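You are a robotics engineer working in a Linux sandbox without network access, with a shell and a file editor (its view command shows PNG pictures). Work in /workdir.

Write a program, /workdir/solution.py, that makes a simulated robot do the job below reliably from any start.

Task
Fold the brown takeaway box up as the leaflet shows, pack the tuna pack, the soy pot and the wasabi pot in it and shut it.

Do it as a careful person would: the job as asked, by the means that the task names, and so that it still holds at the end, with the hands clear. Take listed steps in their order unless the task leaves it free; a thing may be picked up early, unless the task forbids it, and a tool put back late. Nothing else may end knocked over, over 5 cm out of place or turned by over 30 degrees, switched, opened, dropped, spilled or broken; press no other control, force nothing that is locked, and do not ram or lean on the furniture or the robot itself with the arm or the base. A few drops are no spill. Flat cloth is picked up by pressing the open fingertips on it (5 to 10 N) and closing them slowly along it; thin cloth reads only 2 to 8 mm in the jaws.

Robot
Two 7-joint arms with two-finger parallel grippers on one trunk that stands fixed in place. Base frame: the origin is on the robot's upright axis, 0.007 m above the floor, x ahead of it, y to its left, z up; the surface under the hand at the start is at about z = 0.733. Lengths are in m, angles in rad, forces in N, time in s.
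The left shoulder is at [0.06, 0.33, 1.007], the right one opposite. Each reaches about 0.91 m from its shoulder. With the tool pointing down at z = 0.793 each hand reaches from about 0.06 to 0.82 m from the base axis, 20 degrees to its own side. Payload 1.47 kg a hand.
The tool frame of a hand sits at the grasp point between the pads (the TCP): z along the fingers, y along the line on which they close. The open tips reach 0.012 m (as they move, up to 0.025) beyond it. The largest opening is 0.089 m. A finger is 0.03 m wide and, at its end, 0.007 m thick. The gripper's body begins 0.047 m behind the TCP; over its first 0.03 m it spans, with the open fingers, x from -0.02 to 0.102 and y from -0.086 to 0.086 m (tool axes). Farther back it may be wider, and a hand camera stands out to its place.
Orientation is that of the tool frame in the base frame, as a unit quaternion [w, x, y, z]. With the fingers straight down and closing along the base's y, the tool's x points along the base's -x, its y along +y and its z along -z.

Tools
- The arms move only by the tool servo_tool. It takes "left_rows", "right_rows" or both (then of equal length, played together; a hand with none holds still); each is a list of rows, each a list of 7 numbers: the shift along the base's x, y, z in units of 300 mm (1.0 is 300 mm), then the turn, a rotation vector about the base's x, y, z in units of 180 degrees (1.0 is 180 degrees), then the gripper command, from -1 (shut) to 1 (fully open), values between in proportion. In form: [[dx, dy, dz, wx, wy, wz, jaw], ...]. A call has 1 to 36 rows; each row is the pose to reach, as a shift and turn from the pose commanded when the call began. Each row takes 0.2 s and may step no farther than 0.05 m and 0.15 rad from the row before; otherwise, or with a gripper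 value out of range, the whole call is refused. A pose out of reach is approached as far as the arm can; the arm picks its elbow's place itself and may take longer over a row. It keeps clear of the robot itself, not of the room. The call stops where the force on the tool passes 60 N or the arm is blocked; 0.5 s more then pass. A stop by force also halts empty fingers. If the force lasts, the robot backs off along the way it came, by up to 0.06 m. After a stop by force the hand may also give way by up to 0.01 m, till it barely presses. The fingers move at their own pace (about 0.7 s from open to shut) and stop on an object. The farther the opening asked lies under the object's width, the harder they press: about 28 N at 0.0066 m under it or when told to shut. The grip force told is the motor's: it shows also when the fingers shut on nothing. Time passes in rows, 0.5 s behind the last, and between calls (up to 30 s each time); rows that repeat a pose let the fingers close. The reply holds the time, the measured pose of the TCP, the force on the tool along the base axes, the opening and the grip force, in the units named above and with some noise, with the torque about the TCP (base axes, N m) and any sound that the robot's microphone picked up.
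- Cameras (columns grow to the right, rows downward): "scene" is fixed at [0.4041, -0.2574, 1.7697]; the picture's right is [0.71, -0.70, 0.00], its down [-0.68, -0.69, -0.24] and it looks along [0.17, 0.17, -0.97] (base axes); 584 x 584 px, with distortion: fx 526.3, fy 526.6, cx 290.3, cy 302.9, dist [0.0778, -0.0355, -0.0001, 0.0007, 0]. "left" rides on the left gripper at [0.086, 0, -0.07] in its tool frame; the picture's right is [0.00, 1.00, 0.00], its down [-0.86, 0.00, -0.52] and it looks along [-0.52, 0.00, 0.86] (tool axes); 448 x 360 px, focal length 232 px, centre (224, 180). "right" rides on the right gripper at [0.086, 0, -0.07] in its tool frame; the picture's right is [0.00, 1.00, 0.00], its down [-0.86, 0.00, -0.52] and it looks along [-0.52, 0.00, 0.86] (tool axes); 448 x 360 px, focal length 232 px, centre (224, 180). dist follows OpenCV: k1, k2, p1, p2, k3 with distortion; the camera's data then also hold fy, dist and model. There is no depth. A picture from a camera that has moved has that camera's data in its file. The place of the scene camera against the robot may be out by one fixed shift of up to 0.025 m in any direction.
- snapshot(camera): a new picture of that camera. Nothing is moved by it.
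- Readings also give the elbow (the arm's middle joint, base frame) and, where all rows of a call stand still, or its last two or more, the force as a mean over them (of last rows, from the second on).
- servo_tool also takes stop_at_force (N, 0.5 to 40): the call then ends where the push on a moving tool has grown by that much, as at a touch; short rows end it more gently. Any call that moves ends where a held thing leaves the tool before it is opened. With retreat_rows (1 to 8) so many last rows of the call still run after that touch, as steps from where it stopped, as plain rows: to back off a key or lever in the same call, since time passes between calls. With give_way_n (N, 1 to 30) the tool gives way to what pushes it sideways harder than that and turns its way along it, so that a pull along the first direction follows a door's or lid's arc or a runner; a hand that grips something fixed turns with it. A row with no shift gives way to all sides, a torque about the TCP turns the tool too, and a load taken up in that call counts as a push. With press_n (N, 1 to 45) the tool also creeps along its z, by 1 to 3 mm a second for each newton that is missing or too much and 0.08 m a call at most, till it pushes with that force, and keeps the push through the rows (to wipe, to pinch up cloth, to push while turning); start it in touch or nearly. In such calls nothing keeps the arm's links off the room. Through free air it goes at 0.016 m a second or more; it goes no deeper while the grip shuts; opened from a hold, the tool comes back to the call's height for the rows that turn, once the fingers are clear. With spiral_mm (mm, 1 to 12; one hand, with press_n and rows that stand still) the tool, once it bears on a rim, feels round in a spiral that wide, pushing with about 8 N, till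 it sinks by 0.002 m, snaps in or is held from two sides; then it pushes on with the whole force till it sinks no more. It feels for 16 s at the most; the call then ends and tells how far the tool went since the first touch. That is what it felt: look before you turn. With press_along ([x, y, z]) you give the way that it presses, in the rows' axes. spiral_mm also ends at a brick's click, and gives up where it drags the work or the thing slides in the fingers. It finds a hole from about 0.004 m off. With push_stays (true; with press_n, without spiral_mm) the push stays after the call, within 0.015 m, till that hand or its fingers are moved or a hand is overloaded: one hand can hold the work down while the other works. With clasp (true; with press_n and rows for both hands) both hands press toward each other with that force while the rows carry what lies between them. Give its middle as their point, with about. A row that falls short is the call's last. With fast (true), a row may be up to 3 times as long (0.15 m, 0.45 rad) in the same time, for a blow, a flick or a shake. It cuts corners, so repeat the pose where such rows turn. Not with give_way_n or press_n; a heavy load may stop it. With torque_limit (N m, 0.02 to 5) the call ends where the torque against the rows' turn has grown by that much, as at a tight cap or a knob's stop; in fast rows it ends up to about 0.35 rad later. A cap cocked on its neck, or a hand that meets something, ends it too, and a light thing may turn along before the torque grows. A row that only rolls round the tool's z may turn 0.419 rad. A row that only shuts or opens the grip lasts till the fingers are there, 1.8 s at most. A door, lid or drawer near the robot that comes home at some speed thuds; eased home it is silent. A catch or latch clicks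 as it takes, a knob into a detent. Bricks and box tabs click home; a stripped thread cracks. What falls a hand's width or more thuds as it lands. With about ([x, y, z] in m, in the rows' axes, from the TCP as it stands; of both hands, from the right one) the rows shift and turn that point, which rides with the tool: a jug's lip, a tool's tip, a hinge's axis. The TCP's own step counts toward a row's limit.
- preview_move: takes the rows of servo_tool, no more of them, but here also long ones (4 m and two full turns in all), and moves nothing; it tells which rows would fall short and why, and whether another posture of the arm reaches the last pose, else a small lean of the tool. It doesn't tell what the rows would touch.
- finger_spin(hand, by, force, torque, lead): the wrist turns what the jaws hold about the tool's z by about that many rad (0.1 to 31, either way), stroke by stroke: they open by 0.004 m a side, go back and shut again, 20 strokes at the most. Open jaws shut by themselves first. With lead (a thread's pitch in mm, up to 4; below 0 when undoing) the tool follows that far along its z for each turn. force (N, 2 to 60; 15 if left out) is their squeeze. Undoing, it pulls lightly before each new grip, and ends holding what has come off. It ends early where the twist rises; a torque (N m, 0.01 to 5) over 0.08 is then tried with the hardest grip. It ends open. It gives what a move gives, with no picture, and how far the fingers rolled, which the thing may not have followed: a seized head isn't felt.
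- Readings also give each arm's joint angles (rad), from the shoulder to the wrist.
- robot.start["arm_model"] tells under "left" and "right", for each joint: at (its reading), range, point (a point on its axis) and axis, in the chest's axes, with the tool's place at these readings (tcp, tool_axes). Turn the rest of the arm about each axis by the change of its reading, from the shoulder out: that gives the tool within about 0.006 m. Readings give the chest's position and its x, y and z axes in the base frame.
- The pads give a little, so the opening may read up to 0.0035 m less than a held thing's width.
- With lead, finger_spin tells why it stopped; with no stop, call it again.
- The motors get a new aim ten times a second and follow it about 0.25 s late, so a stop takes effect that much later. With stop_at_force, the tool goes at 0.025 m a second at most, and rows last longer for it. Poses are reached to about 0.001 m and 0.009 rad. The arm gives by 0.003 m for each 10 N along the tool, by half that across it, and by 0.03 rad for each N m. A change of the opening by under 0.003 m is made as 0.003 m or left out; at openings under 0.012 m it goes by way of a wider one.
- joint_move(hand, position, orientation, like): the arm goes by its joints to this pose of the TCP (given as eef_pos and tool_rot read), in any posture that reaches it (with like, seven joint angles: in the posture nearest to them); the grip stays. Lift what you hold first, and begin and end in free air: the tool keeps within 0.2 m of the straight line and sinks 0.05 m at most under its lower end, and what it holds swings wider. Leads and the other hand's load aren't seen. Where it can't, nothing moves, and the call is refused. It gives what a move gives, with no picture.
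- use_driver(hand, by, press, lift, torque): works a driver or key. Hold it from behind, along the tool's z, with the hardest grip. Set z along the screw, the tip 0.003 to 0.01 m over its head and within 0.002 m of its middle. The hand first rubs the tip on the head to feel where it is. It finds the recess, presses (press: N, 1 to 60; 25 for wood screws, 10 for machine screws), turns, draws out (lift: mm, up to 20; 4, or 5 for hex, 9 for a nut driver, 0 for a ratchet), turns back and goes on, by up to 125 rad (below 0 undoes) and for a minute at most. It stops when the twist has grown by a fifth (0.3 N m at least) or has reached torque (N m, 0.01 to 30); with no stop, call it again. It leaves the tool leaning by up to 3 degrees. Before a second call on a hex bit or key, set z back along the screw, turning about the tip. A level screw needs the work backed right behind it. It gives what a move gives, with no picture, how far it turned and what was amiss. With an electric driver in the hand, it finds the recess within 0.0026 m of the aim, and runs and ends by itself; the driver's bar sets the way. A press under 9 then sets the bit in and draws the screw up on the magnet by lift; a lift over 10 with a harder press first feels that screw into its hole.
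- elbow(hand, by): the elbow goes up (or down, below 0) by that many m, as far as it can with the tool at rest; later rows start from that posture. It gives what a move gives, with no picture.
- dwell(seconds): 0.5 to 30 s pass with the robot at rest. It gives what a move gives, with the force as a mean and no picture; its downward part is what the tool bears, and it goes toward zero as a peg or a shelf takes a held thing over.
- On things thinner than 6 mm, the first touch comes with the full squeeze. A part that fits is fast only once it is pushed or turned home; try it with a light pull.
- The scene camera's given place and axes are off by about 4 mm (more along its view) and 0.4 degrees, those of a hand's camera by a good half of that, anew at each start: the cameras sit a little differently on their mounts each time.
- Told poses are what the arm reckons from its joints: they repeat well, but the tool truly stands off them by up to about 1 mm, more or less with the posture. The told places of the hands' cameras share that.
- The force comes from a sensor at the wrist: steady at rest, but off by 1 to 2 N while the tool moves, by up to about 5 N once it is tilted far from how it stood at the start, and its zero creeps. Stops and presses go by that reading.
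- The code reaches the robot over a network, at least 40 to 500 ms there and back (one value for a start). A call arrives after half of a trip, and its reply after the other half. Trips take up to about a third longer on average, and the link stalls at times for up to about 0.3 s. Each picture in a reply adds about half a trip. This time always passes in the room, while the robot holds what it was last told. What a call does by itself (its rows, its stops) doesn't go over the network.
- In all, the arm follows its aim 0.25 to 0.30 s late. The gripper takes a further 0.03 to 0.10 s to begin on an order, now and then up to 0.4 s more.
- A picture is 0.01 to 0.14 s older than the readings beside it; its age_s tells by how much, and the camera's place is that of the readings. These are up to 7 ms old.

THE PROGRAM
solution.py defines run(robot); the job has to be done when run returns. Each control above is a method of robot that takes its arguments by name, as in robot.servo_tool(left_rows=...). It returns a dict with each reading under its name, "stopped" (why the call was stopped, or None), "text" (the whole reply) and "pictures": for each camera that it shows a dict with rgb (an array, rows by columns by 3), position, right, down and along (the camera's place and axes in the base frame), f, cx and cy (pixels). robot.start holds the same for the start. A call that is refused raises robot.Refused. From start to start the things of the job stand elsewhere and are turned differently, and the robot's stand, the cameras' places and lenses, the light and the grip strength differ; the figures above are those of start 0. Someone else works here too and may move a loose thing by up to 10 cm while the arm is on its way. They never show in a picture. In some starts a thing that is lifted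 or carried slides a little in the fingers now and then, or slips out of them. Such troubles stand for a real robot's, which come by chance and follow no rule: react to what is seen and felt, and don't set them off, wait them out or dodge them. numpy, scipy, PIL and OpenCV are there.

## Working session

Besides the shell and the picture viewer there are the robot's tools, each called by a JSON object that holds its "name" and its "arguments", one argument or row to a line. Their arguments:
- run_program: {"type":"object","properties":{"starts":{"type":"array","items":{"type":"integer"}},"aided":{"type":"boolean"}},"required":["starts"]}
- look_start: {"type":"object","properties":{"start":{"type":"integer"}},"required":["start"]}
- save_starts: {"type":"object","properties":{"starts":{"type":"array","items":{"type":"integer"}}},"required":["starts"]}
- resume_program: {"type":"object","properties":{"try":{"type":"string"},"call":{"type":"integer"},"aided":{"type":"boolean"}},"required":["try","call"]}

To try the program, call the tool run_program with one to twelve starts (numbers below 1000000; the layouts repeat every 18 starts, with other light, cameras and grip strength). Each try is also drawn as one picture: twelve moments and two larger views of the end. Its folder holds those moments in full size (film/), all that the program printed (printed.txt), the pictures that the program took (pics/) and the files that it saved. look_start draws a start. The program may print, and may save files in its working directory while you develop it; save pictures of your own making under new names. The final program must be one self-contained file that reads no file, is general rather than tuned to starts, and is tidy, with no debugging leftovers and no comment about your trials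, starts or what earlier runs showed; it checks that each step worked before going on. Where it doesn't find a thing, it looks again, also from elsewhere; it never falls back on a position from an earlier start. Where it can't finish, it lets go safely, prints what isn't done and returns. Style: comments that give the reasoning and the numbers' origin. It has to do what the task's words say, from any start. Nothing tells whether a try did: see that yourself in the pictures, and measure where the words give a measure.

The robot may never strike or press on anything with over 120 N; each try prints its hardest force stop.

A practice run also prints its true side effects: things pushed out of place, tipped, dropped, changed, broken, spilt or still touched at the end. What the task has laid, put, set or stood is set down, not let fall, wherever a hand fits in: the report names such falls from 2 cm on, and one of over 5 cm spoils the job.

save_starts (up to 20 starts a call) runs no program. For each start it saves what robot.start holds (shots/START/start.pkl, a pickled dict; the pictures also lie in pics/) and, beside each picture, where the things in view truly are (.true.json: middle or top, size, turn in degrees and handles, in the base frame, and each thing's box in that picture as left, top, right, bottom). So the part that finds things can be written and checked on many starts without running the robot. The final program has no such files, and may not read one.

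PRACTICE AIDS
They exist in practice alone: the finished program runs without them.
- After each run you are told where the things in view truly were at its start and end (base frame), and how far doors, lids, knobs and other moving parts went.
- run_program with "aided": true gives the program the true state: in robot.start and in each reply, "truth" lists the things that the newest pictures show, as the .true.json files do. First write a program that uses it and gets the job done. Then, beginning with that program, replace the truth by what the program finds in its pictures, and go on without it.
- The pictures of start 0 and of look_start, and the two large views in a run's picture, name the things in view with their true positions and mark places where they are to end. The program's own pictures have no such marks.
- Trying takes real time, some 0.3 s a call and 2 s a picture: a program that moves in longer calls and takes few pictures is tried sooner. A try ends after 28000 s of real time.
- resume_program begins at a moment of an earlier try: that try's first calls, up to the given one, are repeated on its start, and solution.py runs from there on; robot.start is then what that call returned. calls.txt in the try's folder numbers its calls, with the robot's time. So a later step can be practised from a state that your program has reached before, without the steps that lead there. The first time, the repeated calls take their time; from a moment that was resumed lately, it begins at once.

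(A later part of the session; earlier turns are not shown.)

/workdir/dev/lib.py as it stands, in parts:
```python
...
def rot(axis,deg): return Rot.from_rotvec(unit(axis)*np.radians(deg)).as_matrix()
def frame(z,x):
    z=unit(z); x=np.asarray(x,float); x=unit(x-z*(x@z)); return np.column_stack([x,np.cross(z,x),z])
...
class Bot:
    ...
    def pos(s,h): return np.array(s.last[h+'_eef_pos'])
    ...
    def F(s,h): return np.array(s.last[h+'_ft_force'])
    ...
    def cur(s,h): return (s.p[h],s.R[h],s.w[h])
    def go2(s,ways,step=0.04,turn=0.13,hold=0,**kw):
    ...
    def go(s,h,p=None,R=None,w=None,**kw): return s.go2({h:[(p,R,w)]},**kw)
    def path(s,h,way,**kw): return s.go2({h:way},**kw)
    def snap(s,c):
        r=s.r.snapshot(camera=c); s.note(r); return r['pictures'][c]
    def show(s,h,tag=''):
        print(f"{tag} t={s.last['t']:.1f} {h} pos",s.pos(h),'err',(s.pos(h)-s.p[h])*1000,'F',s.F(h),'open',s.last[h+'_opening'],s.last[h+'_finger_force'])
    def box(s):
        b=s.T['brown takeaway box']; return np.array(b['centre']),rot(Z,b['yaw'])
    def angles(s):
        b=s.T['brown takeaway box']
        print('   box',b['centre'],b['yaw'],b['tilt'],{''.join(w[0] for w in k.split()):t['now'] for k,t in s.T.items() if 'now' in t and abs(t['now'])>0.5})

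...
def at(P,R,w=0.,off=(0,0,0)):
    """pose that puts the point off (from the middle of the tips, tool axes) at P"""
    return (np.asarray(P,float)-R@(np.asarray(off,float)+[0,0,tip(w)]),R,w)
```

{"name": "run_program", "arguments": {
  "starts": [1],
  "aided": true
}}

```text
start 1: the program ran to its end; ended at 56 s after 33 calls; force stops 0; side effects: takeaway is still touched; picture: runs/008_start1/film.png
truly, at the start (base frame, m): brown takeaway box middle [0.523, -0.13, 0.746], turned 177.0 degrees; tuna pack middle [0.501, 0.191, 0.758], turned 39.0 degrees; brown takeaway box inside top [0.523, -0.132, 0.747], turned 177.0 degrees; soy pot middle [0.457, 0.244, 0.759], turned 39.0 degrees; wasabi pot middle [0.412, 0.3, 0.759], turned 39.0 degrees; grinder nut middle [0.415, 0.442, 0.911], turned -87.0 degrees; grinder head middle [0.415, 0.442, 0.88], turned -87.0 degrees; brown takeaway box right side middle [0.411, -0.125, 0.746], turned to 0.0 degrees (shut 90.0, open 0.0); grinder barrel middle [0.415, 0.442, 0.816], turned -87.0 degrees; brown takeaway box right back ear middle [0.406, -0.241, 0.746], turned to 0.1 degrees (shut 90.0, open 0.0); brown takeaway box back wall middle [0.518, -0.247, 0.746], turned to 0.0 degrees (shut 90.0, open 0.0); brown takeaway box right front ear middle [0.417, -0.007, 0.746], turned to -0.0 degrees (shut 90.0, open 0.0); order tray middle [0.457, 0.244, 0.748], turned 39.0 degrees; brown takeaway box front wall middle [0.529, -0.013, 0.746], turned to 0.1 degrees (shut 90.0, open 0.0); grinder foot middle [0.415, 0.442, 0.828], turned -87.0 degrees; brown takeaway box wall top middle [0.531, 0.016, 0.746], turned to 0.0 degrees (shut 90.0, open 0.0)
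truly, at the end (base frame, m): brown takeaway box middle [0.524, -0.131, 0.746], turned 177.0 degrees; tuna pack middle [0.501, 0.191, 0.758], turned 39.0 degrees; brown takeaway box inside top [0.524, -0.133, 0.747], turned 177.0 degrees; soy pot middle [0.457, 0.244, 0.759], turned 39.0 degrees; wasabi pot middle [0.412, 0.3, 0.759], turned 39.0 degrees; brown takeaway box front wall middle [0.53, -0.014, 0.746], turned to 0.1 degrees (shut 90.0, open 0.0); brown takeaway box wall top middle [0.531, 0.015, 0.746], turned to 0.0 degrees (shut 90.0, open 0.0); brown takeaway box right back ear middle [0.407, -0.242, 0.746], turned to 0.1 degrees (shut 90.0, open 0.0); brown takeaway box right side middle [0.412, -0.125, 0.746], turned to -0.0 degrees (shut 90.0, open 0.0); brown takeaway box left front ear middle [0.642, -0.019, 0.746], turned to 0.0 degrees (shut 90.0, open 0.0); brown takeaway box inner wall middle [0.533, 0.044, 0.746], turned to -0.0 degrees (shut 90.0, open 0.0); brown takeaway box left side middle [0.636, -0.136, 0.746], turned to 0.0 degrees (shut 90.0, open 0.0); brown takeaway box back wall middle [0.518, -0.248, 0.746], turned to 0.0 degrees (shut 90.0, open 0.0); brown takeaway box right front ear middle [0.418, -0.008, 0.746], turned to 0.0 degrees (shut 90.0, open 0.0); brown takeaway box right lid wing middle [0.411, -0.358, 0.746], turned to 0.0 degrees (shut 90.0, open 0.0); brown takeaway box left back ear middle [0.63, -0.253, 0.746], turned to 0.1 degrees (shut 90.0, open 0.0)
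truly, parts that move: brown takeaway box right side turns from 90 (shut) to 0 (open) degrees: 0 at the start, 0 to 0 on the way, -0 at the end; brown takeaway box right back ear turns from 90 (shut) to 0 (open) degrees: 0.1 at the start, 0.1 to 0.1 on the way, 0.1 at the end; brown takeaway box back wall turns from 90 (shut) to 0 (open) degrees: 0 at the start, 0 to 0 on the way, 0 at the end; brown takeaway box right front ear turns from 90 (shut) to 0 (open) degrees: -0 at the start, -0 to -0 on the way, 0 at the end; brown takeaway box front wall turns from 90 (shut) to 0 (open) degrees: 0.1 at the start, 0.1 to 0.1 on the way, 0.1 at the end; brown takeaway box wall top turns from 90 (shut) to 0 (open) degrees: 0 at the start, 0 to 0 on the way, 0 at the end; brown takeaway box left front ear turns from 90 (shut) to 0 (open) degrees: -0 at the start, -0 to -0 on the way, 0 at the end; brown takeaway box inner wall turns from 90 (shut) to 0 (open) degrees: 0 at the start, 0 to 0 on the way, -0 at the end
 t=18.0 right pos [ 0.3763 -0.1827  0.77  ] err [-0.7558 -0.2663  0.4   ] F [-0.2  0.1 -0.1] open 0.0 23.2
pre 0.003 t=19.4 right pos [ 0.378  -0.1822  0.7708] err [-0.0544  0.2861  1.2   ] F [-0.9 -0.7  2.8] open 0.0 22.9
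pre 0.004 t=20.9 right pos [ 0.3784 -0.1825  0.7712] err [-0.6531  0.0384  1.6   ] F [-1.   0.8  2.6] open 0.0 22.6
arc 2 t=22.3 right pos [ 0.3785 -0.1831  0.7716] err [-0.582  -0.5601  0.2027] F [0.  0.  0.5] open 0.0 22.5
   box [0.524, -0.13, 0.746] 177.0 0 {}
arc 5 t=23.9 right pos [ 0.3786 -0.1825  0.7743] err [-0.6336  0.0479  0.2115] F [-0.1  0.1 -0.2] open 0.0 22.5
   box [0.524, -0.13, 0.746] 177.0 0 {}
arc 10 t=25.7 right pos [ 0.3788 -0.1826  0.7788] err [-0.9737 -0.0238  0.2571] F [-0.2  0.1 -0.1] open 0.0 23.0
   box [0.524, -0.13, 0.746] 177.0 0 {}
arc 20 t=27.9 right pos [ 0.3813 -0.1824  0.7874] err [-0.6138  0.2883  0.186 ] F [-0.2  0.  -0.3] open 0.0 22.5
   box [0.524, -0.13, 0.746] 177.0 0 {}
   box [0.524, -0.13, 0.746] 177.0 0 {}
   box [0.524, -0.13, 0.746] 177.0 0 {}
   box [0.524, -0.131, 0.746] 177.0 0 {}
pad [ 0.1734 -0.0091 -0.9848]
pre -0.005 t=38.3 right pos [ 0.3927 -0.1835  0.7733] err [ 0.1176 -0.2526  0.0598] F [-0.2  0.3 -0.2] open 0.0399 0.0
pre 0 t=39.8 right pos [ 0.3981 -0.1835  0.7732] err [ 0.5244  0.0091 -0.0402] F [-0.3  0.3 -0.3] open 0.0399 0.1
pre 0.001 t=41.2 right pos [ 0.3985 -0.1837  0.7736] err [-0.0742 -0.1385  0.3598] F [-0.3  0.3 -0.3] open 0.0399 0.0
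pre 0.002 t=42.6 right pos [ 0.4    -0.1839  0.7733] err [ 0.4272 -0.2862  0.0598] F [-0.5  0.3  0.6] open 0.0399 0.0
pre 0.003 t=44.0 right pos [ 0.4006 -0.184   0.7743] err [ 0.0285 -0.3339  1.0598] F [-1.3 -0.1  2.2] open 0.0399 0.5
pre 0.004 t=45.5 right pos [ 0.401  -0.184   0.7747] err [-0.5701 -0.2815  1.4598] F [-2.   0.3  3. ] open 0.0403 0.3
arc 2 t=46.9 right pos [ 0.4021 -0.1843  0.7753] err [ 0.501  -0.58    0.2625] F [-0.7  0.3  0.7] open 0.0399 0.6
   box [0.524, -0.131, 0.746] 177.0 0 {}
arc 5 t=48.5 right pos [ 0.4018 -0.1839  0.7779] err [ 0.0494 -0.1721  0.1713] F [-0.4  0.1 -0.3] open 0.0399 0.0
   box [0.524, -0.131, 0.746] 177.0 0 {}
arc 10 t=50.3 right pos [ 0.4027 -0.1836  0.7826] err [0.4093 0.1562 0.4169] F [-0.3  0.2 -0.3] open 0.0399 0.0
   box [0.524, -0.131, 0.746] 177.0 0 {}
arc 20 t=52.5 right pos [ 0.4052 -0.1837  0.7912] err [0.7692 0.1684 0.3458] F [-0.3  0.2 -0.3] open 0.0399 0.1
   box [0.524, -0.131, 0.746] 177.0 0 {}
   box [0.524, -0.131, 0.746] 177.0 0 {}
   box [0.524, -0.131, 0.746] 177.0 0 {}
```

```bash
cd /workdir; python3 - <<'E'
s=open('dev/lib.py').read()
s=s.replace("""print(f"{tag} t={s.last['t']:.1f} {h} pos",s.pos(h),'err',(s.pos(h)-s.p[h])*1000,'F',s.F(h),'open',s.last[h+'_opening'],s.last[h+'_finger_force'])""",
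"""print(f"{tag} {h[0]}",s.pos(h),'err',np.round((s.pos(h)-s.p[h])*1000,1),'F',s.F(h),'w',s.last[h+'_opening'],s.last[h+'_finger_force'],s.ang())""")
s=s.replace("""    def angles(s):""","""    def ang(s): return ' '.join(f"{''.join(w[0] for w in k.split())}={t['now']:.0f}" for k,t in sorted(s.T.items()) if 'now' in t and abs(t['now'])>0.5)
    def angles(s):""")
s=s.replace("""{''.join(w[0] for w in k.split()):t['now'] for k,t in s.T.items() if 'now' in t and abs(t['now'])>0.5}""","s.ang()")
open('dev/lib.py','w').write(s)
E
cat > dev/e2.py <<'E'
def run(robot):
    B=Bot(robot)
    c,Rb=B.box(); z0=B.T['brown takeaway box']['foot_top_z'][0]
    def W(x,y,z): return np.array([c[0],c[1],z0])+Rb@[x,y,z]
    bx,by=Rb[:,0],Rb[:,1]
    RL=rot(bx,45)@frame(-Z,by)
    RR=frame(-Z,-by)
    Y0=0.06
    B.go2({'left':[at(W(-0.04,-0.075,0.02),RL,0.07)],'right':[at(W(0.165,Y0,0.01),RR)]},hold=2)
    B.go('left',B.p['left']-0.045*Z,step=0.002,stop_at_force=2)
    B.go('left',hold=6,press_n=30,push_stays=True,press_along=[0,0,-1]); B.show('left','press_n')
    r=0.0515; hx=0.0855
    sg=np.sign(RR[:,1]@bx)
    for name,R,w,off in [('back',RR,0,(0,-sg*0.007,0)),('pad4',rot(by,4)@RR,0.05,(0,sg*0.025,0)),('pad12',rot(by,12)@RR,0.05,(0,sg*0.025,0))]:
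        print(name)
        def arc(a,rr,dz=0): return at(W(hx+rr*np.cos(np.radians(a)),Y0,dz+zz+max(0,r*np.sin(np.radians(a)))),R,w,off=off)
        zz=0.006
        B.go('right',*arc(20,r+0.015));B.go('right',*arc(0,r+0.005),hold=2); p=B.p['right']
        B.go('right',B.p['right']-0.02*Z,step=0.001,stop_at_force=2); zz+=B.p['right'][2]-p[2]; B.show('right',f'touch {zz:.4f}')
        for d in [0,0.002,0.004,0.005]:
            B.go('right',*arc(0,r-d,-0.001),hold=2); B.show('right',f'pre {d}')
        for a in [0,2,5,10,20]:
            B.go('right',*arc(a,r-0.005),step=0.002,hold=2); B.show('right',f'arc {a}')
        B.snap('right')
        B.go('right',*arc(20,r+0.015),hold=2);B.angles()
        B.path('right',[at(W(0.15,Y0,0.05),RR,w),at(W(0.13,Y0,0.05),RR),at(W(0.13,Y0,0.002),RR),at(W(0.13,Y0,0.002),RR),at(W(0.13,Y0,0.03),RR)],step=0.01);B.angles()
E
cat dev/lib.py dev/e2.py > solution.py
```

```text
(no output)
```

{"name": "run_program", "arguments": {
  "starts": [1],
  "aided": true
}}

```text
start 1: the program ran to its end; ended at 83 s after 48 calls; force stops 0; side effects: takeaway is still touched; picture: runs/009_start1/film.png
truly, at the start (base frame, m): brown takeaway box middle [0.523, -0.13, 0.746], turned 177.0 degrees; tuna pack middle [0.501, 0.191, 0.758], turned 39.0 degrees; brown takeaway box inside top [0.523, -0.132, 0.747], turned 177.0 degrees; soy pot middle [0.457, 0.244, 0.759], turned 39.0 degrees; wasabi pot middle [0.412, 0.3, 0.759], turned 39.0 degrees; grinder nut middle [0.415, 0.442, 0.911], turned -87.0 degrees; grinder head middle [0.415, 0.442, 0.88], turned -87.0 degrees; brown takeaway box right side middle [0.411, -0.125, 0.746], turned to 0.0 degrees (shut 90.0, open 0.0); grinder barrel middle [0.415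, 0.442, 0.816], turned -87.0 degrees; brown takeaway box right back ear middle [0.406, -0.241, 0.746], turned to 0.1 degrees (shut 90.0, open 0.0); brown takeaway box back wall middle [0.518, -0.247, 0.746], turned to 0.0 degrees (shut 90.0, open 0.0); brown takeaway box right front ear middle [0.417, -0.007, 0.746], turned to -0.0 degrees (shut 90.0, open 0.0); order tray middle [0.457, 0.244, 0.748], turned 39.0 degrees; brown takeaway box front wall middle [0.529, -0.013, 0.746], turned to 0.1 degrees (shut 90.0, open 0.0); grinder foot middle [0.415, 0.442, 0.828], turned -87.0 degrees; brown takeaway box wall top middle [0.531, 0.016, 0.746], turned to 0.0 degrees (shut 90.0, open 0.0)
truly, at the end (base frame, m): brown takeaway box middle [0.526, -0.132, 0.746], turned 178.0 degrees; tuna pack middle [0.501, 0.191, 0.758], turned 39.0 degrees; brown takeaway box inside top [0.526, -0.133, 0.747], turned 178.0 degrees; soy pot middle [0.457, 0.244, 0.759], turned 39.0 degrees; wasabi pot middle [0.412, 0.3, 0.759], turned 39.0 degrees; brown takeaway box front wall middle [0.53, -0.014, 0.746], turned to 0.1 degrees (shut 90.0, open 0.0); brown takeaway box wall top middle [0.531, 0.015, 0.746], turned to -0.0 degrees (shut 90.0, open 0.0); brown takeaway box right side middle [0.414, -0.127, 0.746], turned to -0.0 degrees (shut 90.0, open 0.0); brown takeaway box left front ear middle [0.642, -0.019, 0.746], turned to 0.0 degrees (shut 90.0, open 0.0); brown takeaway box right back ear middle [0.409, -0.244, 0.746], turned to 0.2 degrees (shut 90.0, open 0.0); brown takeaway box inner wall middle [0.533, 0.043, 0.746], turned to -0.0 degrees (shut 90.0, open 0.0); brown takeaway box left side middle [0.638, -0.136, 0.746], turned to 0.0 degrees (shut 90.0, open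 0.0); brown takeaway box back wall middle [0.521, -0.249, 0.746], turned to -0.0 degrees (shut 90.0, open 0.0); brown takeaway box right front ear middle [0.418, -0.01, 0.746], turned to 0.1 degrees (shut 90.0, open 0.0); brown takeaway box right lid wing middle [0.415, -0.36, 0.746], turned to 0.0 degrees (shut 90.0, open 0.0); brown takeaway box left back ear middle [0.633, -0.253, 0.746], turned to 0.0 degrees (shut 90.0, open 0.0)
truly, parts that move: brown takeaway box right side turns from 90 (shut) to 0 (open) degrees: 0 at the start, 0 to 3.3 on the way, -0 at the end; brown takeaway box right back ear turns from 90 (shut) to 0 (open) degrees: 0.1 at the start, 0.1 to 0.2 on the way, 0.2 at the end; brown takeaway box back wall turns from 90 (shut) to 0 (open) degrees: 0 at the start, 0 to 0 on the way, -0 at the end; brown takeaway box right front ear turns from 90 (shut) to 0 (open) degrees: -0 at the start, -0 to 0.1 on the way, 0.1 at the end; brown takeaway box front wall turns from 90 (shut) to 0 (open) degrees: 0.1 at the start, 0.1 to 0.1 on the way, 0.1 at the end; brown takeaway box wall top turns from 90 (shut) to 0 (open) degrees: 0 at the start, 0 to 0 on the way, -0 at the end; brown takeaway box left front ear turns from 90 (shut) to 0 (open) degrees: -0 at the start, -0 to -0 on the way, 0 at the end; brown takeaway box inner wall turns from 90 (shut) to 0 (open) degrees: 0 at the start, 0 to 0 on the way, -0 at the end
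0 r [ 0.3784 -0.183   0.7691] err [-2.7 -0.4  0. ] F [-5.8  0.4  2.8] w 0.0 22.2 
arc 2 r [ 0.3785 -0.1831  0.7692] err [-2.6 -0.5 -1.7] F [-4.3 -0.5  0.2] w 0.0 22.5 
arc 5 r [ 0.3786 -0.1833  0.772 ] err [-2.6 -0.6 -1.6] F [-3.5 -0.2 -1.2] w 0.0 22.4 rs=3
arc 10 r [ 0.3815 -0.1829  0.7779] err [-0.3 -0.2 -0.1] F [-0.1  0.  -0.2] w 0.0 22.6 rs=1
arc 20 r [ 0.3834 -0.1831  0.7867] err [-0.5 -0.3 -0. ] F [ 0.   0.1 -0.2] w 0.0 22.8 rs=1
   box [0.524, -0.131, 0.746] 177.0 0 rs=1
   box [0.524, -0.131, 0.746] 177.0 0 
pad4
touch 0.0017 r [ 0.4006 -0.1839  0.77  ] err [0. 0. 0.] F [-0.2  0.2  0. ] w 0.0496 0.0 
pre 0 r [ 0.4068 -0.1842  0.7695] err [ 0.4 -0.2  0.5] F [-1.   1.   1.9] w 0.05 0.7 
pre 0.002 r [ 0.4081 -0.1843  0.7694] err [-0.3 -0.2  0.4] F [-2.2  0.1  3. ] w 0.05 1.0 
pre 0.004 r [ 0.4087 -0.1843  0.7693] err [-1.7 -0.1  0.3] F [-5.6  0.4  4.7] w 0.0508 3.3 
pre 0.005 r [ 0.4087 -0.1844  0.7693] err [-2.7 -0.2  0.3] F [-5.6  0.5  4.7] w 0.0508 3.5 
arc 0 r [ 0.4087 -0.1844  0.7694] err [-2.7 -0.2 -0.6] F [-5.4  1.4  2.7] w 0.0508 3.2 
arc 2 r [ 0.4092 -0.1854  0.7702] err [-2.2 -1.2 -1.6] F [-3.3 -0.4  0.2] w 0.0504 1.6 rs=1
arc 5 r [ 0.4094 -0.1854  0.7725] err [-2.1 -1.2 -2. ] F [-3.3  0.4 -1.4] w 0.05 1.5 rs=3
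arc 10 r [ 0.4131 -0.1845  0.779 ] err [ 1.  -0.2  0.1] F [-0.3  0.1 -0.2] w 0.0496 0.0 rs=1
arc 20 r [ 0.4152 -0.184   0.787 ] err [ 1.   0.4 -0.6] F [-0.3  0.1 -0.2] w 0.0496 0.1 rs=1
   box [0.525, -0.131, 0.746] 178.0 0 rs=1
   box [0.525, -0.131, 0.746] 178.0 0 
pad12
touch 0.0021 r [ 0.3981 -0.1836  0.7734] err [0. 0. 0.] F [-0.5  0.3 -0.2] w 0.0496 0.1 
pre 0 r [ 0.4035 -0.1837  0.7732] err [0.7 0.1 0.8] F [-0.5  1.5  1.7] w 0.0496 0.5 
pre 0.002 r [ 0.4039 -0.1838  0.7731] err [-0.9  0.1  0.7] F [-2.2  0.4  3.5] w 0.05 1.6 
pre 0.004 r [ 0.4052 -0.1841  0.773 ] err [-1.6 -0.1  0.6] F [-2.9  0.5  4.4] w 0.05 1.5 
pre 0.005 r [ 0.4062 -0.1842  0.773 ] err [-1.6 -0.2  0.6] F [-3.3  0.6  4.8] w 0.0504 1.7 
arc 0 r [ 0.4062 -0.1842  0.7731] err [-1.6 -0.2 -0.3] F [-2.9  0.6  1.8] w 0.05 1.3 
arc 2 r [ 0.4065 -0.1842  0.7741] err [-1.3 -0.2 -1.1] F [-3.3  0.9  0. ] w 0.05 2.2 rs=1
arc 5 r [ 0.4067 -0.1844  0.7764] err [-1.2 -0.3 -1.5] F [-2.9  0.8 -1.4] w 0.05 1.4 rs=3
arc 10 r [ 0.4089 -0.1841  0.7824] err [ 0.4 -0.   0.1] F [-0.3  0.4 -0.4] w 0.0496 0.1 rs=1
arc 20 r [ 0.4112 -0.1842  0.7914] err [ 0.6 -0.   0.4] F [-0.2  0.3 -0.4] w 0.0496 0.1 rs=1
   box [0.526, -0.131, 0.746] 178.0 0 rs=1
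   box [0.526, -0.131, 0.746] 178.0 0
```

```bash
cd /workdir; head -8 runs/009_start1/printed.txt
```

```text
press_n l [ 0.5693 -0.0456  0.7691] err [0. 0. 0.] F [-4.5  5.7 30.3] w 0.072 10.0 
back
touch 0.0008 r [ 0.3707 -0.1819  0.7691] err [0. 0. 0.] F [-0.1  0.  -0.1] w 0.0 22.3 
pre 0 r [ 0.3759 -0.1822  0.7692] err [-0.2  0.2  1.1] F [-0.8  0.4  2.1] w 0.0 22.5 
pre 0.002 r [ 0.3773 -0.1826  0.7691] err [-0.8 -0.1  1. ] F [-3.   0.9  3.2] w 0.0 22.7 
pre 0.004 r [ 0.3776 -0.1827  0.7691] err [-2.5 -0.1  1. ] F [-4.9  1.2  4. ] w 0.0 22.4 
pre 0.005 r [ 0.3782 -0.1827  0.7691] err [-2.9 -0.1  1. ] F [-6.6  0.4  5.3] w 0.0 23.0 
arc 0 r [ 0.3784 -0.183   0.7691] err [-2.7 -0.4  0. ] F [-5.8  0.4  2.8] w 0.0 22.2 
```

```bash
cd /workdir; cat > dev/e2.py <<'E'
def run(robot):
    B=Bot(robot)
    c,Rb=B.box(); z0=B.T['brown takeaway box']['foot_top_z'][0]
    def W(x,y,z): return np.array([c[0],c[1],z0])+Rb@[x,y,z]
    bx,by=Rb[:,0],Rb[:,1]
    RL=rot(bx,45)@frame(-Z,by)
    RR=frame(-Z,-by)
    Y0=0.0
    B.go2({'left':[at(W(-0.065,-0.01,0.02),RL,0.03)],'right':[at(W(0.165,Y0,0.01),RR)]},hold=2)
    B.go('left',B.p['left']-0.045*Z,step=0.002,stop_at_force=2)
    B.go('left',hold=6,press_n=30,push_stays=True,press_along=[0,0,-1]); B.show('left','press_n')
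    r=0.0515; hx=0.0855
    sg=np.sign(RR[:,1]@bx)
    R,w,off=rot(by,8)@RR,0.03,(0,sg*0.015,0)
    def arc(a,rr,dz=0): return at(W(hx+rr*np.cos(np.radians(a)),Y0,dz+zz+max(0,r*np.sin(np.radians(a)))),R,w,off=off)
    zz=0.006
    B.go('right',*arc(20,r+0.015));B.go('right',*arc(0,r+0.005),hold=2); p=B.p['right']
    B.go('right',B.p['right']-0.02*Z,step=0.001,stop_at_force=2); zz+=B.p['right'][2]-p[2]; B.show('right',f'touch {zz:.4f}')
    for d in [0.004,0.008]:
        B.go('right',*arc(0,r-d,-0.001),hold=2); B.show('right',f'pre {d}')
    for a in [2,4,6,8,12,16,20,30]:
        B.go('right',*arc(a,r-0.008),step=0.002,hold=2); B.show('right',f'arc {a}')
    B.snap('right')
    B.go('right',*arc(30,r+0.015),hold=2);B.angles()
    if B.T['right side']['now']<10: return
    R=frame(-Z,bx)
    B.go('right',B.p['right']+0.05*Z);B.go('right',*at(W(0.17,0,0.06),R));B.go('right',*at(W(0.17,0,0.005),R))
    def push(a,rr=0.04):
        a=np.radians(a); return at(W(hx+rr*np.cos(a)+0.0015*np.sin(a),Y0,max(0.001,0.0015+rr*np.sin(a)-0.0015*np.cos(a))),R,off=(-0.015,0,0))
    for a in [45,60,75,90,105]:
        B.go('right',*push(a),step=0.003,hold=2); B.show('right',f'arc {a}')
        p=B.p['right']
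        B.go('right',p+0.03*bx,step=0.01,hold=2);  B.angles()
    B.snap('scene')
    robot.dwell(seconds=20); B.snap('right');B.angles()
E
cat dev/lib.py dev/e2.py > solution.py
```

```text
(no output)
```

{"name": "run_program", "arguments": {
  "starts": [1],
  "aided": true
}}

```text
start 1: the program ran to its end; ended at 30 s after 18 calls; force stops 0; side effects: takeaway is still touched; picture: runs/010_start1/film.png
truly, at the start (base frame, m): brown takeaway box middle [0.523, -0.13, 0.746], turned 177.0 degrees; tuna pack middle [0.501, 0.191, 0.758], turned 39.0 degrees; brown takeaway box inside top [0.523, -0.132, 0.747], turned 177.0 degrees; soy pot middle [0.457, 0.244, 0.759], turned 39.0 degrees; wasabi pot middle [0.412, 0.3, 0.759], turned 39.0 degrees; grinder nut middle [0.415, 0.442, 0.911], turned -87.0 degrees; grinder head middle [0.415, 0.442, 0.88], turned -87.0 degrees; brown takeaway box right side middle [0.411, -0.125, 0.746], turned to 0.0 degrees (shut 90.0, open 0.0); grinder barrel middle [0.415, 0.442, 0.816], turned -87.0 degrees; brown takeaway box right back ear middle [0.406, -0.241, 0.746], turned to 0.1 degrees (shut 90.0, open 0.0); brown takeaway box back wall middle [0.518, -0.247, 0.746], turned to 0.0 degrees (shut 90.0, open 0.0); brown takeaway box right front ear middle [0.417, -0.007, 0.746], turned to -0.0 degrees (shut 90.0, open 0.0); order tray middle [0.457, 0.244, 0.748], turned 39.0 degrees; brown takeaway box front wall middle [0.529, -0.013, 0.746], turned to 0.1 degrees (shut 90.0, open 0.0); grinder foot middle [0.415, 0.442, 0.828], turned -87.0 degrees; brown takeaway box wall top middle [0.531, 0.016, 0.746], turned to 0.0 degrees (shut 90.0, open 0.0)
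truly, at the end (base frame, m): brown takeaway box middle [0.526, -0.131, 0.746], turned 177.0 degrees; tuna pack middle [0.501, 0.191, 0.758], turned 39.0 degrees; brown takeaway box inside top [0.526, -0.133, 0.747], turned 177.0 degrees; soy pot middle [0.457, 0.244, 0.759], turned 39.0 degrees; wasabi pot middle [0.412, 0.3, 0.759], turned 39.0 degrees; brown takeaway box right side middle [0.414, -0.126, 0.746], turned to 0.0 degrees (shut 90.0, open 0.0); brown takeaway box left side middle [0.638, -0.136, 0.746], turned to 0.0 degrees (shut 90.0, open 0.0); brown takeaway box left front ear middle [0.643, -0.019, 0.746], turned to 0.0 degrees (shut 90.0, open 0.0); brown takeaway box front wall middle [0.531, -0.014, 0.746], turned to 0.1 degrees (shut 90.0, open 0.0); brown takeaway box right front ear middle [0.419, -0.009, 0.746], turned to 0.0 degrees (shut 90.0, open 0.0); brown takeaway box right back ear middle [0.409, -0.243, 0.746], turned to 0.1 degrees (shut 90.0, open 0.0); brown takeaway box wall top middle [0.532, 0.015, 0.746], turned to 0.0 degrees (shut 90.0, open 0.0); brown takeaway box left back ear middle [0.632, -0.253, 0.746], turned to 0.1 degrees (shut 90.0, open 0.0); brown takeaway box back wall middle [0.521, -0.249, 0.746], turned to 0.0 degrees (shut 90.0, open 0.0); brown takeaway box inner wall middle [0.533, 0.043, 0.746], turned to -0.0 degrees (shut 90.0, open 0.0); brown takeaway box right lid wing middle [0.414, -0.359, 0.746], turned to 0.0 degrees (shut 90.0, open 0.0)
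truly, parts that move: brown takeaway box right side turns from 90 (shut) to 0 (open) degrees: 0 at the start, 0 to 8.7 on the way, 0 at the end; brown takeaway box right back ear turns from 90 (shut) to 0 (open) degrees: 0.1 at the start, 0.1 to 0.1 on the way, 0.1 at the end; brown takeaway box back wall turns from 90 (shut) to 0 (open) degrees: 0 at the start, 0 to 0 on the way, 0 at the end; brown takeaway box right front ear turns from 90 (shut) to 0 (open) degrees: -0 at the start, -0 to -0 on the way, 0 at the end; brown takeaway box front wall turns from 90 (shut) to 0 (open) degrees: 0.1 at the start, 0.1 to 0.1 on the way, 0.1 at the end; brown takeaway box wall top turns from 90 (shut) to 0 (open) degrees: 0 at the start, 0 to 0 on the way, 0 at the end; brown takeaway box left side turns from 90 (shut) to 0 (open) degrees: 0 at the start, 0 to 0 on the way, 0 at the end; brown takeaway box left front ear turns from 90 (shut) to 0 (open) degrees: -0 at the start, -0 to -0 on the way, 0 at the end
press_n l [ 0.5916 -0.1088  0.7733] err [0. 0. 0.] F [-3.8  3.8 28.3] w 0.0315 3.3 
touch 0.0018 r [ 0.3923 -0.1229  0.7723] err [0. 0. 0.] F [ 0.   0.2 -0.1] w 0.03 0.0 
pre 0.004 r [ 0.4    -0.1233  0.7721] err [-1.6  0.3  0.8] F [-5.5 -0.5  3.7] w 0.0309 2.9 
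pre 0.008 r [ 0.4008 -0.1235  0.7721] err [-4.8  0.3  0.8] F [-10.1   0.6   5.8] w 0.0315 4.6 
arc 2 r [ 0.4009 -0.1237  0.7722] err [-4.7  0.1 -1.9] F [-8.4  0.5 -0.1] w 0.0315 4.4 
arc 4 r [ 0.401  -0.124   0.7728] err [-4.7 -0.1 -3.1] F [-8.1  0.7 -0.6] w 0.0313 4.1 rs=1
arc 6 r [ 0.4014 -0.1245  0.7747] err [-4.4 -0.6 -3. ] F [-7.9  0.8 -1. ] w 0.0313 4.1 rs=3
arc 8 r [ 0.4014 -0.1246  0.7766] err [-4.6 -0.7 -2.9] F [-7.3 -0.1 -1.4] w 0.0313 3.4 rs=5
arc 12 r [ 0.402  -0.1245  0.7797] err [-4.5 -0.6 -3.3] F [-7.4  0.  -2.2] w 0.0313 4.0 rs=9
arc 16 r [ 0.4077 -0.1238  0.7866] err [0.4 0.1 0.1] F [-0.3  0.2 -0.1] w 0.03 0.1 
arc 20 r [ 0.408  -0.1239  0.7896] err [-0.2  0.1 -0.3] F [-0.2  0.1 -0.2] w 0.03 0.1 
arc 30 r [ 0.4115 -0.1238  0.7981] err [0.1 0.4 0.1] F [-0.2  0.1 -0.3] w 0.03 0.0 
   box [0.526, -0.131, 0.746] 177.0 0
```

```bash
cd /workdir; python3 - <<'E'
s=open('dev/e2.py').read()
s=s.replace("press_n=30","press_n=42").replace("[0.004,0.008]","[0.008,0.015,0.02]").replace("[2,4,6,8,12,16,20,30]","[8,12,16,20,25,30,35,40]").replace("r-0.008","r-0.02")
s=s.replace("arc(30,r+0.015)","arc(40,r+0.025)")
open('dev/e2.py','w').write(s)
E
cat dev/lib.py dev/e2.py > solution.py
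```

```text
(no output)
```

{"name": "run_program", "arguments": {
  "starts": [1],
  "aided": true
}}

```text
start 1: the program ran to its end; ended at 34 s after 19 calls; force stops 0; side effects: takeaway is still touched; picture: runs/011_start1/film.png
truly, at the start (base frame, m): brown takeaway box middle [0.523, -0.13, 0.746], turned 177.0 degrees; tuna pack middle [0.501, 0.191, 0.758], turned 39.0 degrees; brown takeaway box inside top [0.523, -0.132, 0.747], turned 177.0 degrees; soy pot middle [0.457, 0.244, 0.759], turned 39.0 degrees; wasabi pot middle [0.412, 0.3, 0.759], turned 39.0 degrees; grinder nut middle [0.415, 0.442, 0.911], turned -87.0 degrees; grinder head middle [0.415, 0.442, 0.88], turned -87.0 degrees; brown takeaway box right side middle [0.411, -0.125, 0.746], turned to 0.0 degrees (shut 90.0, open 0.0); grinder barrel middle [0.415, 0.442, 0.816], turned -87.0 degrees; brown takeaway box right back ear middle [0.406, -0.241, 0.746], turned to 0.1 degrees (shut 90.0, open 0.0); brown takeaway box back wall middle [0.518, -0.247, 0.746], turned to 0.0 degrees (shut 90.0, open 0.0); brown takeaway box right front ear middle [0.417, -0.007, 0.746], turned to -0.0 degrees (shut 90.0, open 0.0); order tray middle [0.457, 0.244, 0.748], turned 39.0 degrees; brown takeaway box front wall middle [0.529, -0.013, 0.746], turned to 0.1 degrees (shut 90.0, open 0.0); grinder foot middle [0.415, 0.442, 0.828], turned -87.0 degrees; brown takeaway box wall top middle [0.531, 0.016, 0.746], turned to 0.0 degrees (shut 90.0, open 0.0)
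truly, at the end (base frame, m): brown takeaway box middle [0.534, -0.133, 0.746], turned 178.0 degrees; tuna pack middle [0.501, 0.191, 0.758], turned 39.0 degrees; brown takeaway box inside top [0.534, -0.135, 0.747], turned 178.0 degrees; soy pot middle [0.457, 0.244, 0.759], turned 39.0 degrees; wasabi pot middle [0.412, 0.3, 0.759], turned 39.0 degrees; brown takeaway box left side middle [0.646, -0.137, 0.746], turned to 0.0 degrees (shut 90.0, open 0.0); brown takeaway box right side middle [0.422, -0.128, 0.746], turned to 0.0 degrees (shut 90.0, open 0.0); brown takeaway box left front ear middle [0.651, -0.02, 0.746], turned to 0.0 degrees (shut 90.0, open 0.0); brown takeaway box front wall middle [0.539, -0.016, 0.746], turned to 0.0 degrees (shut 90.0, open 0.0); brown takeaway box right front ear middle [0.427, -0.011, 0.746], turned to 0.1 degrees (shut 90.0, open 0.0); brown takeaway box wall top middle [0.54, 0.013, 0.746], turned to -0.0 degrees (shut 90.0, open 0.0); brown takeaway box right back ear middle [0.418, -0.245, 0.746], turned to 0.2 degrees (shut 90.0, open 0.0); brown takeaway box left back ear middle [0.641, -0.254, 0.746], turned to 0.1 degrees (shut 90.0, open 0.0); brown takeaway box back wall middle [0.53, -0.25, 0.746], turned to 0.0 degrees (shut 90.0, open 0.0); brown takeaway box inner wall middle [0.541, 0.042, 0.746], turned to -0.0 degrees (shut 90.0, open 0.0); brown takeaway box right lid wing middle [0.423, -0.361, 0.746], turned to 0.0 degrees (shut 90.0, open 0.0)
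truly, parts that move: brown takeaway box right side turns from 90 (shut) to 0 (open) degrees: 0 at the start, 0 to 15.2 on the way, 0 at the end; brown takeaway box right back ear turns from 90 (shut) to 0 (open) degrees: 0.1 at the start, 0.1 to 0.2 on the way, 0.2 at the end; brown takeaway box back wall turns from 90 (shut) to 0 (open) degrees: 0 at the start, 0 to 0 on the way, 0 at the end; brown takeaway box right front ear turns from 90 (shut) to 0 (open) degrees: -0 at the start, -0 to 0.1 on the way, 0.1 at the end; brown takeaway box front wall turns from 90 (shut) to 0 (open) degrees: 0.1 at the start, 0 to 0.1 on the way, 0 at the end; brown takeaway box wall top turns from 90 (shut) to 0 (open) degrees: 0 at the start, 0 to 0 on the way, -0 at the end; brown takeaway box left side turns from 90 (shut) to 0 (open) degrees: 0 at the start, 0 to 0 on the way, 0 at the end; brown takeaway box left front ear turns from 90 (shut) to 0 (open) degrees: -0 at the start, -0 to -0 on the way, 0 at the end
press_n l [ 0.5922 -0.1072  0.7736] err [0. 0. 0.] F [-8.3 10.9 41.4] w 0.0315 6.1 
touch 0.0019 r [ 0.3924 -0.1233  0.7724] err [0. 0. 0.] F [-0.7  0.6  0.7] w 0.03 0.4 
pre 0.008 r [ 0.4005 -0.1231  0.7721] err [-5.1  0.7  0.7] F [-9.5  0.9  4.8] w 0.0315 4.7 
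pre 0.015 r [ 0.4054 -0.124   0.7716] err [-7.2  0.2  0.2] F [-15.   -0.2   7.4] w 0.0328 7.9 
pre 0.02 r [ 0.4087 -0.1244  0.7717] err [-8.9  0.1  0.3] F [-17.8  -0.8   9.6] w 0.0332 9.4 
arc 8 r [ 0.4107 -0.1252  0.7754] err [-7.2 -0.7 -4.2] F [-12.7   0.6  -0.7] w 0.0323 6.7 rs=4
arc 12 r [ 0.4111 -0.1256  0.7786] err [-7.2 -1.1 -4.5] F [-12.5   0.6  -1.2] w 0.0323 6.3 rs=8
arc 16 r [ 0.4119 -0.1256  0.7823] err [-6.9 -1.1 -4.3] F [-11.5  -0.5  -1.9] w 0.0319 5.6 rs=12
arc 20 r [ 0.4128 -0.1256  0.7858] err [-6.7 -1.  -4.2] F [-10.8  -0.7  -2.3] w 0.0319 5.2 rs=15
arc 25 r [ 0.421  -0.1241  0.7941] err [ 0.5  0.5 -0.1] F [-0.4  0.3 -0.2] w 0.03 0.0 
arc 30 r [ 0.4224 -0.1246  0.7979] err [ 0.6  0.1 -0.2] F [-0.2  0.1 -0.4] w 0.03 0.2 
arc 35 r [ 0.4237 -0.1248  0.8017] err [ 0.4 -0.  -0.2] F [-0.2  0.3 -0.3] w 0.03 0.1 
arc 40 r [ 0.4256 -0.1248  0.8057] err [0.7 0.1 0.2] F [-0.3  0.2 -0.2] w 0.03 0.0 
   box [0.534, -0.133, 0.746] 178.0 0
```

```bash
cd /workdir; cat > dev/e2.py <<'E'
def run(robot):
    B=Bot(robot)
    c,Rb=B.box(); z0=B.T['brown takeaway box']['foot_top_z'][0]
    def W(x,y,z): return np.array([c[0],c[1],z0])+Rb@[x,y,z]
    bx,by=Rb[:,0],Rb[:,1]
    RL=rot(bx,45)@frame(-Z,by)
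    RR=frame(-Z,-by)
    Y0=0.0
    B.go2({'left':[at(W(-0.065,-0.01,0.02),RL,0.03)],'right':[at(W(0.165,Y0,0.01),RR)]},hold=2)
    B.go('left',B.p['left']-0.045*Z,step=0.002,stop_at_force=2); pL=B.p['left']
    r=0.0515; hx=0.0865
    sg=np.sign(RR[:,1]@bx)
    R,w,off=rot(by,8)@RR,0.03,(0,sg*0.015,0)
    def arc(a,d,dz=0): return at(W(hx-d+r*np.cos(np.radians(a)),Y0,dz+zz+max(0,r*np.sin(np.radians(a)))),R,w,off=off)
    zz=0.006
    B.go('right',*arc(20,-0.015));B.go('right',*arc(0,-0.005),hold=2); p=B.p['right']
    B.go('right',B.p['right']-0.02*Z,step=0.001,stop_at_force=2); zz+=B.p['right'][2]-p[2]
    def both(tag,a,d,dz=0):
        B.go2({'left':[(pL-0.02*Z+bx*(0.003+d*0.6)-0.004*by,RL)],'right':[arc(a,d,dz)]},step=0.004,hold=2); B.show('right',tag); print('      ',B.F('left'),B.T['brown takeaway box']['centre'])
    both('pre',0,0)
    for d in [0.008,0.016]: both('pre',0,d)
    for a in [12,16,20,24,28,32,36,40,45]: both(f'a{a}',a,0.016)
    B.snap('right')
    both('free',45,-0.03)
    if B.T['right side']['now']<5: return
    R=frame(-Z,bx)
    L=B.cur('left')
    def go(*a,**k): B.go2({'left':[L],'right':[a]},**k)
    go(B.p['right']+0.05*Z);go(*at(W(0.17,0,0.06),R));go(*at(W(0.17,0,0.003),R));go(*at(W(0.15,0,0.003),R))
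    def push(a,rr=0.04):
        a=np.radians(a); return at(W(hx+rr*np.cos(a)+0.0015*np.sin(a),Y0,max(0.001,0.0015+rr*np.sin(a)-0.0015*np.cos(a))),R,off=(-0.015,0,0))
    for a in [45,60,75,90,105,115]:
        go(*push(a),step=0.003,hold=2); B.show('right',f'arc {a}')
        p=B.p['right']
        go(p+0.035*bx,step=0.01,hold=2);  B.angles()
    B.snap('scene')
    robot.dwell(seconds=20); B.snap('right');B.angles()
E
cat dev/lib.py dev/e2.py > solution.py
```

```text
(no output)
```

{"name": "run_program", "arguments": {
  "starts": [1],
  "aided": true
}}

```text
start 1: the program ran to its end; ended at 99 s after 38 calls; force stops 0; side effects: takeaway is still touched; picture: runs/012_start1/film.png
truly, at the start (base frame, m): brown takeaway box middle [0.523, -0.13, 0.746], turned 177.0 degrees; tuna pack middle [0.501, 0.191, 0.758], turned 39.0 degrees; brown takeaway box inside top [0.523, -0.132, 0.747], turned 177.0 degrees; soy pot middle [0.457, 0.244, 0.759], turned 39.0 degrees; wasabi pot middle [0.412, 0.3, 0.759], turned 39.0 degrees; grinder nut middle [0.415, 0.442, 0.911], turned -87.0 degrees; grinder head middle [0.415, 0.442, 0.88], turned -87.0 degrees; brown takeaway box right side middle [0.411, -0.125, 0.746], turned to 0.0 degrees (shut 90.0, open 0.0); grinder barrel middle [0.415, 0.442, 0.816], turned -87.0 degrees; brown takeaway box right back ear middle [0.406, -0.241, 0.746], turned to 0.1 degrees (shut 90.0, open 0.0); brown takeaway box back wall middle [0.518, -0.247, 0.746], turned to 0.0 degrees (shut 90.0, open 0.0); brown takeaway box right front ear middle [0.417, -0.007, 0.746], turned to -0.0 degrees (shut 90.0, open 0.0); order tray middle [0.457, 0.244, 0.748], turned 39.0 degrees; brown takeaway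 box front wall middle [0.529, -0.013, 0.746], turned to 0.1 degrees (shut 90.0, open 0.0); grinder foot middle [0.415, 0.442, 0.828], turned -87.0 degrees; brown takeaway box wall top middle [0.531, 0.016, 0.746], turned to 0.0 degrees (shut 90.0, open 0.0)
truly, at the end (base frame, m): brown takeaway box middle [0.534, -0.13, 0.746], turned 178.0 degrees; tuna pack middle [0.501, 0.191, 0.758], turned 39.0 degrees; brown takeaway box inside top [0.534, -0.132, 0.747], turned 178.0 degrees; soy pot middle [0.457, 0.244, 0.759], turned 39.0 degrees; wasabi pot middle [0.412, 0.3, 0.759], turned 39.0 degrees; brown takeaway box right side middle [0.423, -0.126, 0.755], turned to 20.5 degrees (shut 90.0, open 0.0); brown takeaway box left side middle [0.646, -0.135, 0.746], turned to 0.1 degrees (shut 90.0, open 0.0); brown takeaway box left front ear middle [0.65, -0.018, 0.746], turned to 0.0 degrees (shut 90.0, open 0.0); brown takeaway box front wall middle [0.538, -0.013, 0.746], turned to 0.1 degrees (shut 90.0, open 0.0); brown takeaway box right front ear middle [0.428, -0.009, 0.755], turned to 0.1 degrees (shut 90.0, open 0.0); brown takeaway box right back ear middle [0.419, -0.243, 0.755], turned to 0.1 degrees (shut 90.0, open 0.0); brown takeaway box wall top middle [0.54, 0.016, 0.746], turned to -0.0 degrees (shut 90.0, open 0.0); brown takeaway box left back ear middle [0.641, -0.252, 0.746], turned to 0.1 degrees (shut 90.0, open 0.0); brown takeaway box back wall middle [0.529, -0.248, 0.746], turned to -0.0 degrees (shut 90.0, open 0.0); brown takeaway box inner wall middle [0.541, 0.044, 0.746], turned to -0.0 degrees (shut 90.0, open 0.0); brown takeaway box right lid wing middle [0.422, -0.359, 0.746], turned to 0.0 degrees (shut 90.0, open 0.0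)
truly, parts that move: brown takeaway box right side turns from 90 (shut) to 0 (open) degrees: 0 at the start, 0 to 44.7 on the way, 20.5 at the end; brown takeaway box right back ear turns from 90 (shut) to 0 (open) degrees: 0.1 at the start, 0.1 to 0.1 on the way, 0.1 at the end; brown takeaway box back wall turns from 90 (shut) to 0 (open) degrees: 0 at the start, 0 to 0 on the way, -0 at the end; brown takeaway box right front ear turns from 90 (shut) to 0 (open) degrees: -0 at the start, -0 to 0.1 on the way, 0.1 at the end; brown takeaway box front wall turns from 90 (shut) to 0 (open) degrees: 0.1 at the start, 0.1 to 0.1 on the way, 0.1 at the end; brown takeaway box wall top turns from 90 (shut) to 0 (open) degrees: 0 at the start, 0 to 0 on the way, -0 at the end; brown takeaway box left side turns from 90 (shut) to 0 (open) degrees: 0 at the start, 0 to 0.1 on the way, 0.1 at the end; brown takeaway box left front ear turns from 90 (shut) to 0 (open) degrees: -0 at the start, -0 to 0.1 on the way, 0 at the end
0.746]
pre r [ 0.404  -0.1238  0.7723] err [-8.6  0.4  0. ] F [-14.7   0.9   6.2] w 0.0332 7.0 
       [ 5.6 -2.1 22.7] [0.527, -0.13, 0.746]
a12 r [ 0.4055 -0.1245  0.7798] err [-8.2 -0.2 -3.2] F [-12.1   1.   -1.3] w 0.0323 5.9 rs=8
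       [ 5.4 -1.4 23.6] [0.528, -0.13, 0.746]
a16 r [ 0.4059 -0.1248  0.7822] err [-8.7 -0.5 -4.3] F [-12.5   0.3  -1.4] w 0.0328 5.8 rs=11
       [ 5.4 -1.3 23.4] [0.528, -0.13, 0.746]
a20 r [ 0.4068 -0.1245  0.7855] err [-8.9 -0.1 -4.4] F [-12.2   0.4  -2. ] w 0.0323 5.5 rs=15
       [ 5.6 -1.5 23.3] [0.528, -0.13, 0.746]
a24 r [ 0.4085 -0.125   0.7895] err [-8.5 -0.6 -3.7] F [-12.5   0.4  -1.1] w 0.0328 6.1 rs=20
       [ 5.7 -1.7 23.4] [0.528, -0.13, 0.746]
a28 r [ 0.4102 -0.125   0.7935] err [-8.4 -0.5 -3. ] F [-13.1  -0.2   0.2] w 0.0328 6.1 rs=24
       [ 5.8 -1.7 23.2] [0.528, -0.13, 0.746]
a32 r [ 0.4123 -0.1252  0.7973] err [-8.1 -0.6 -2.3] F [-13.1  -0.3   1.4] w 0.0328 6.8 rs=29
       [ 5.8 -1.7 23.2] [0.529, -0.13, 0.746]
a36 r [ 0.4145 -0.1252  0.8007] err [-7.9 -0.5 -1.9] F [-13.3  -0.2   3. ] w 0.0328 6.5 rs=34
       [ 5.9 -1.8 23.2] [0.529, -0.13, 0.746]
a40 r [ 0.4171 -0.1252  0.8038] err [-7.5 -0.4 -1.6] F [-13.3  -1.5   4.4] w 0.0328 6.4 rs=38
       [ 6.  -1.7 23.1] [0.529, -0.13, 0.746]
a45 r [ 0.4205 -0.1256  0.808 ] err [-7.1 -0.6 -0.7] F [-12.   -0.7   5.1] w 0.0323 5.9 rs=45
       [ 6.1 -2.  23.2] [0.529, -0.13, 0.746]
   ! ['stopped in row 9 (left hand): the held thing left the tool; the commanded pose is now the measured one']
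free r [ 0.3937 -0.123   0.8083] err [0. 0. 0.] F [-0.1  0.1 -0.3] w 0.0304 0.1 rs=19
       [-0.8  0.9  5.2] [0.53, -0.131, 0.746]
arc 45 r [ 0.3918 -0.1225  0.7972] err [-0.5  0.7  0.2] F [-0.1 -0.1 -0.2] w 0.0 20.8 rs=20
   box [0.534, -0.13, 0.746] 178.0 0 rs=20
arc 60 r [ 0.4001 -0.1237  0.804 ] err [-0.3 -0.1  0.4] F [-0.2  0.1 -0.2] w 0.0 21.0 rs=20
   box [0.534, -0.13, 0.746] 178.0 0 rs=20
arc 75 r [ 0.4096 -0.1238  0.8082] err [-0.3  0.3  0.2] F [-0.2  0.2  0. ] w 0.0 21.4 rs=20
   box [0.534, -0.13, 0.746] 178.0 0 rs=20
arc 90 r [ 0.4198 -0.1244  0.81  ] err [-0.3  0.2  0.2] F [-0.4  0.  -0.3] w 0.0 21.3 rs=20
   box [0.534, -0.13, 0.746] 178.0 0 rs=20
arc 105 r [ 0.4302 -0.125   0.809 ] err [-0.3  0.2  0.2] F [-0.3  0.1 -0.1] w 0.0 20.6 rs=20
   box [0.534, -0.13, 0.746] 178.0 0 rs=20
arc 115 r [ 0.4369 -0.1255  0.8067] err [-0.3  0.   0.1] F [-0.2 -0.1 -0.1] w 0.0 20.7 rs=20
   box [0.534, -0.13, 0.746] 178.0 0 rs=20
   box [0.534, -0.13, 0.746] 178.0 0 rs=20
```

```bash
cd /workdir; head -8 runs/012_start1/printed.txt
```

```text
pre r [ 0.3953 -0.1237  0.7728] err [-1.3 -0.3  0.5] F [-0.1  0.1 -0.3] w 0.0304 0.3 
       [-3.1  2.9 27.5] [0.524, -0.13, 0.746]
pre r [ 0.3997 -0.123   0.7723] err [-4.9  0.8  0. ] F [-7.7  0.7  3. ] w 0.0315 4.1 
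       [ 2.4 -1.3 25.6] [0.524, -0.13, 0.746]
pre r [ 0.404  -0.1238  0.7723] err [-8.6  0.4  0. ] F [-14.7   0.9   6.2] w 0.0332 7.0 
       [ 5.6 -2.1 22.7] [0.527, -0.13, 0.746]
a12 r [ 0.4055 -0.1245  0.7798] err [-8.2 -0.2 -3.2] F [-12.1   1.   -1.3] w 0.0323 5.9 rs=8
       [ 5.4 -1.4 23.6] [0.528, -0.13, 0.746]
```

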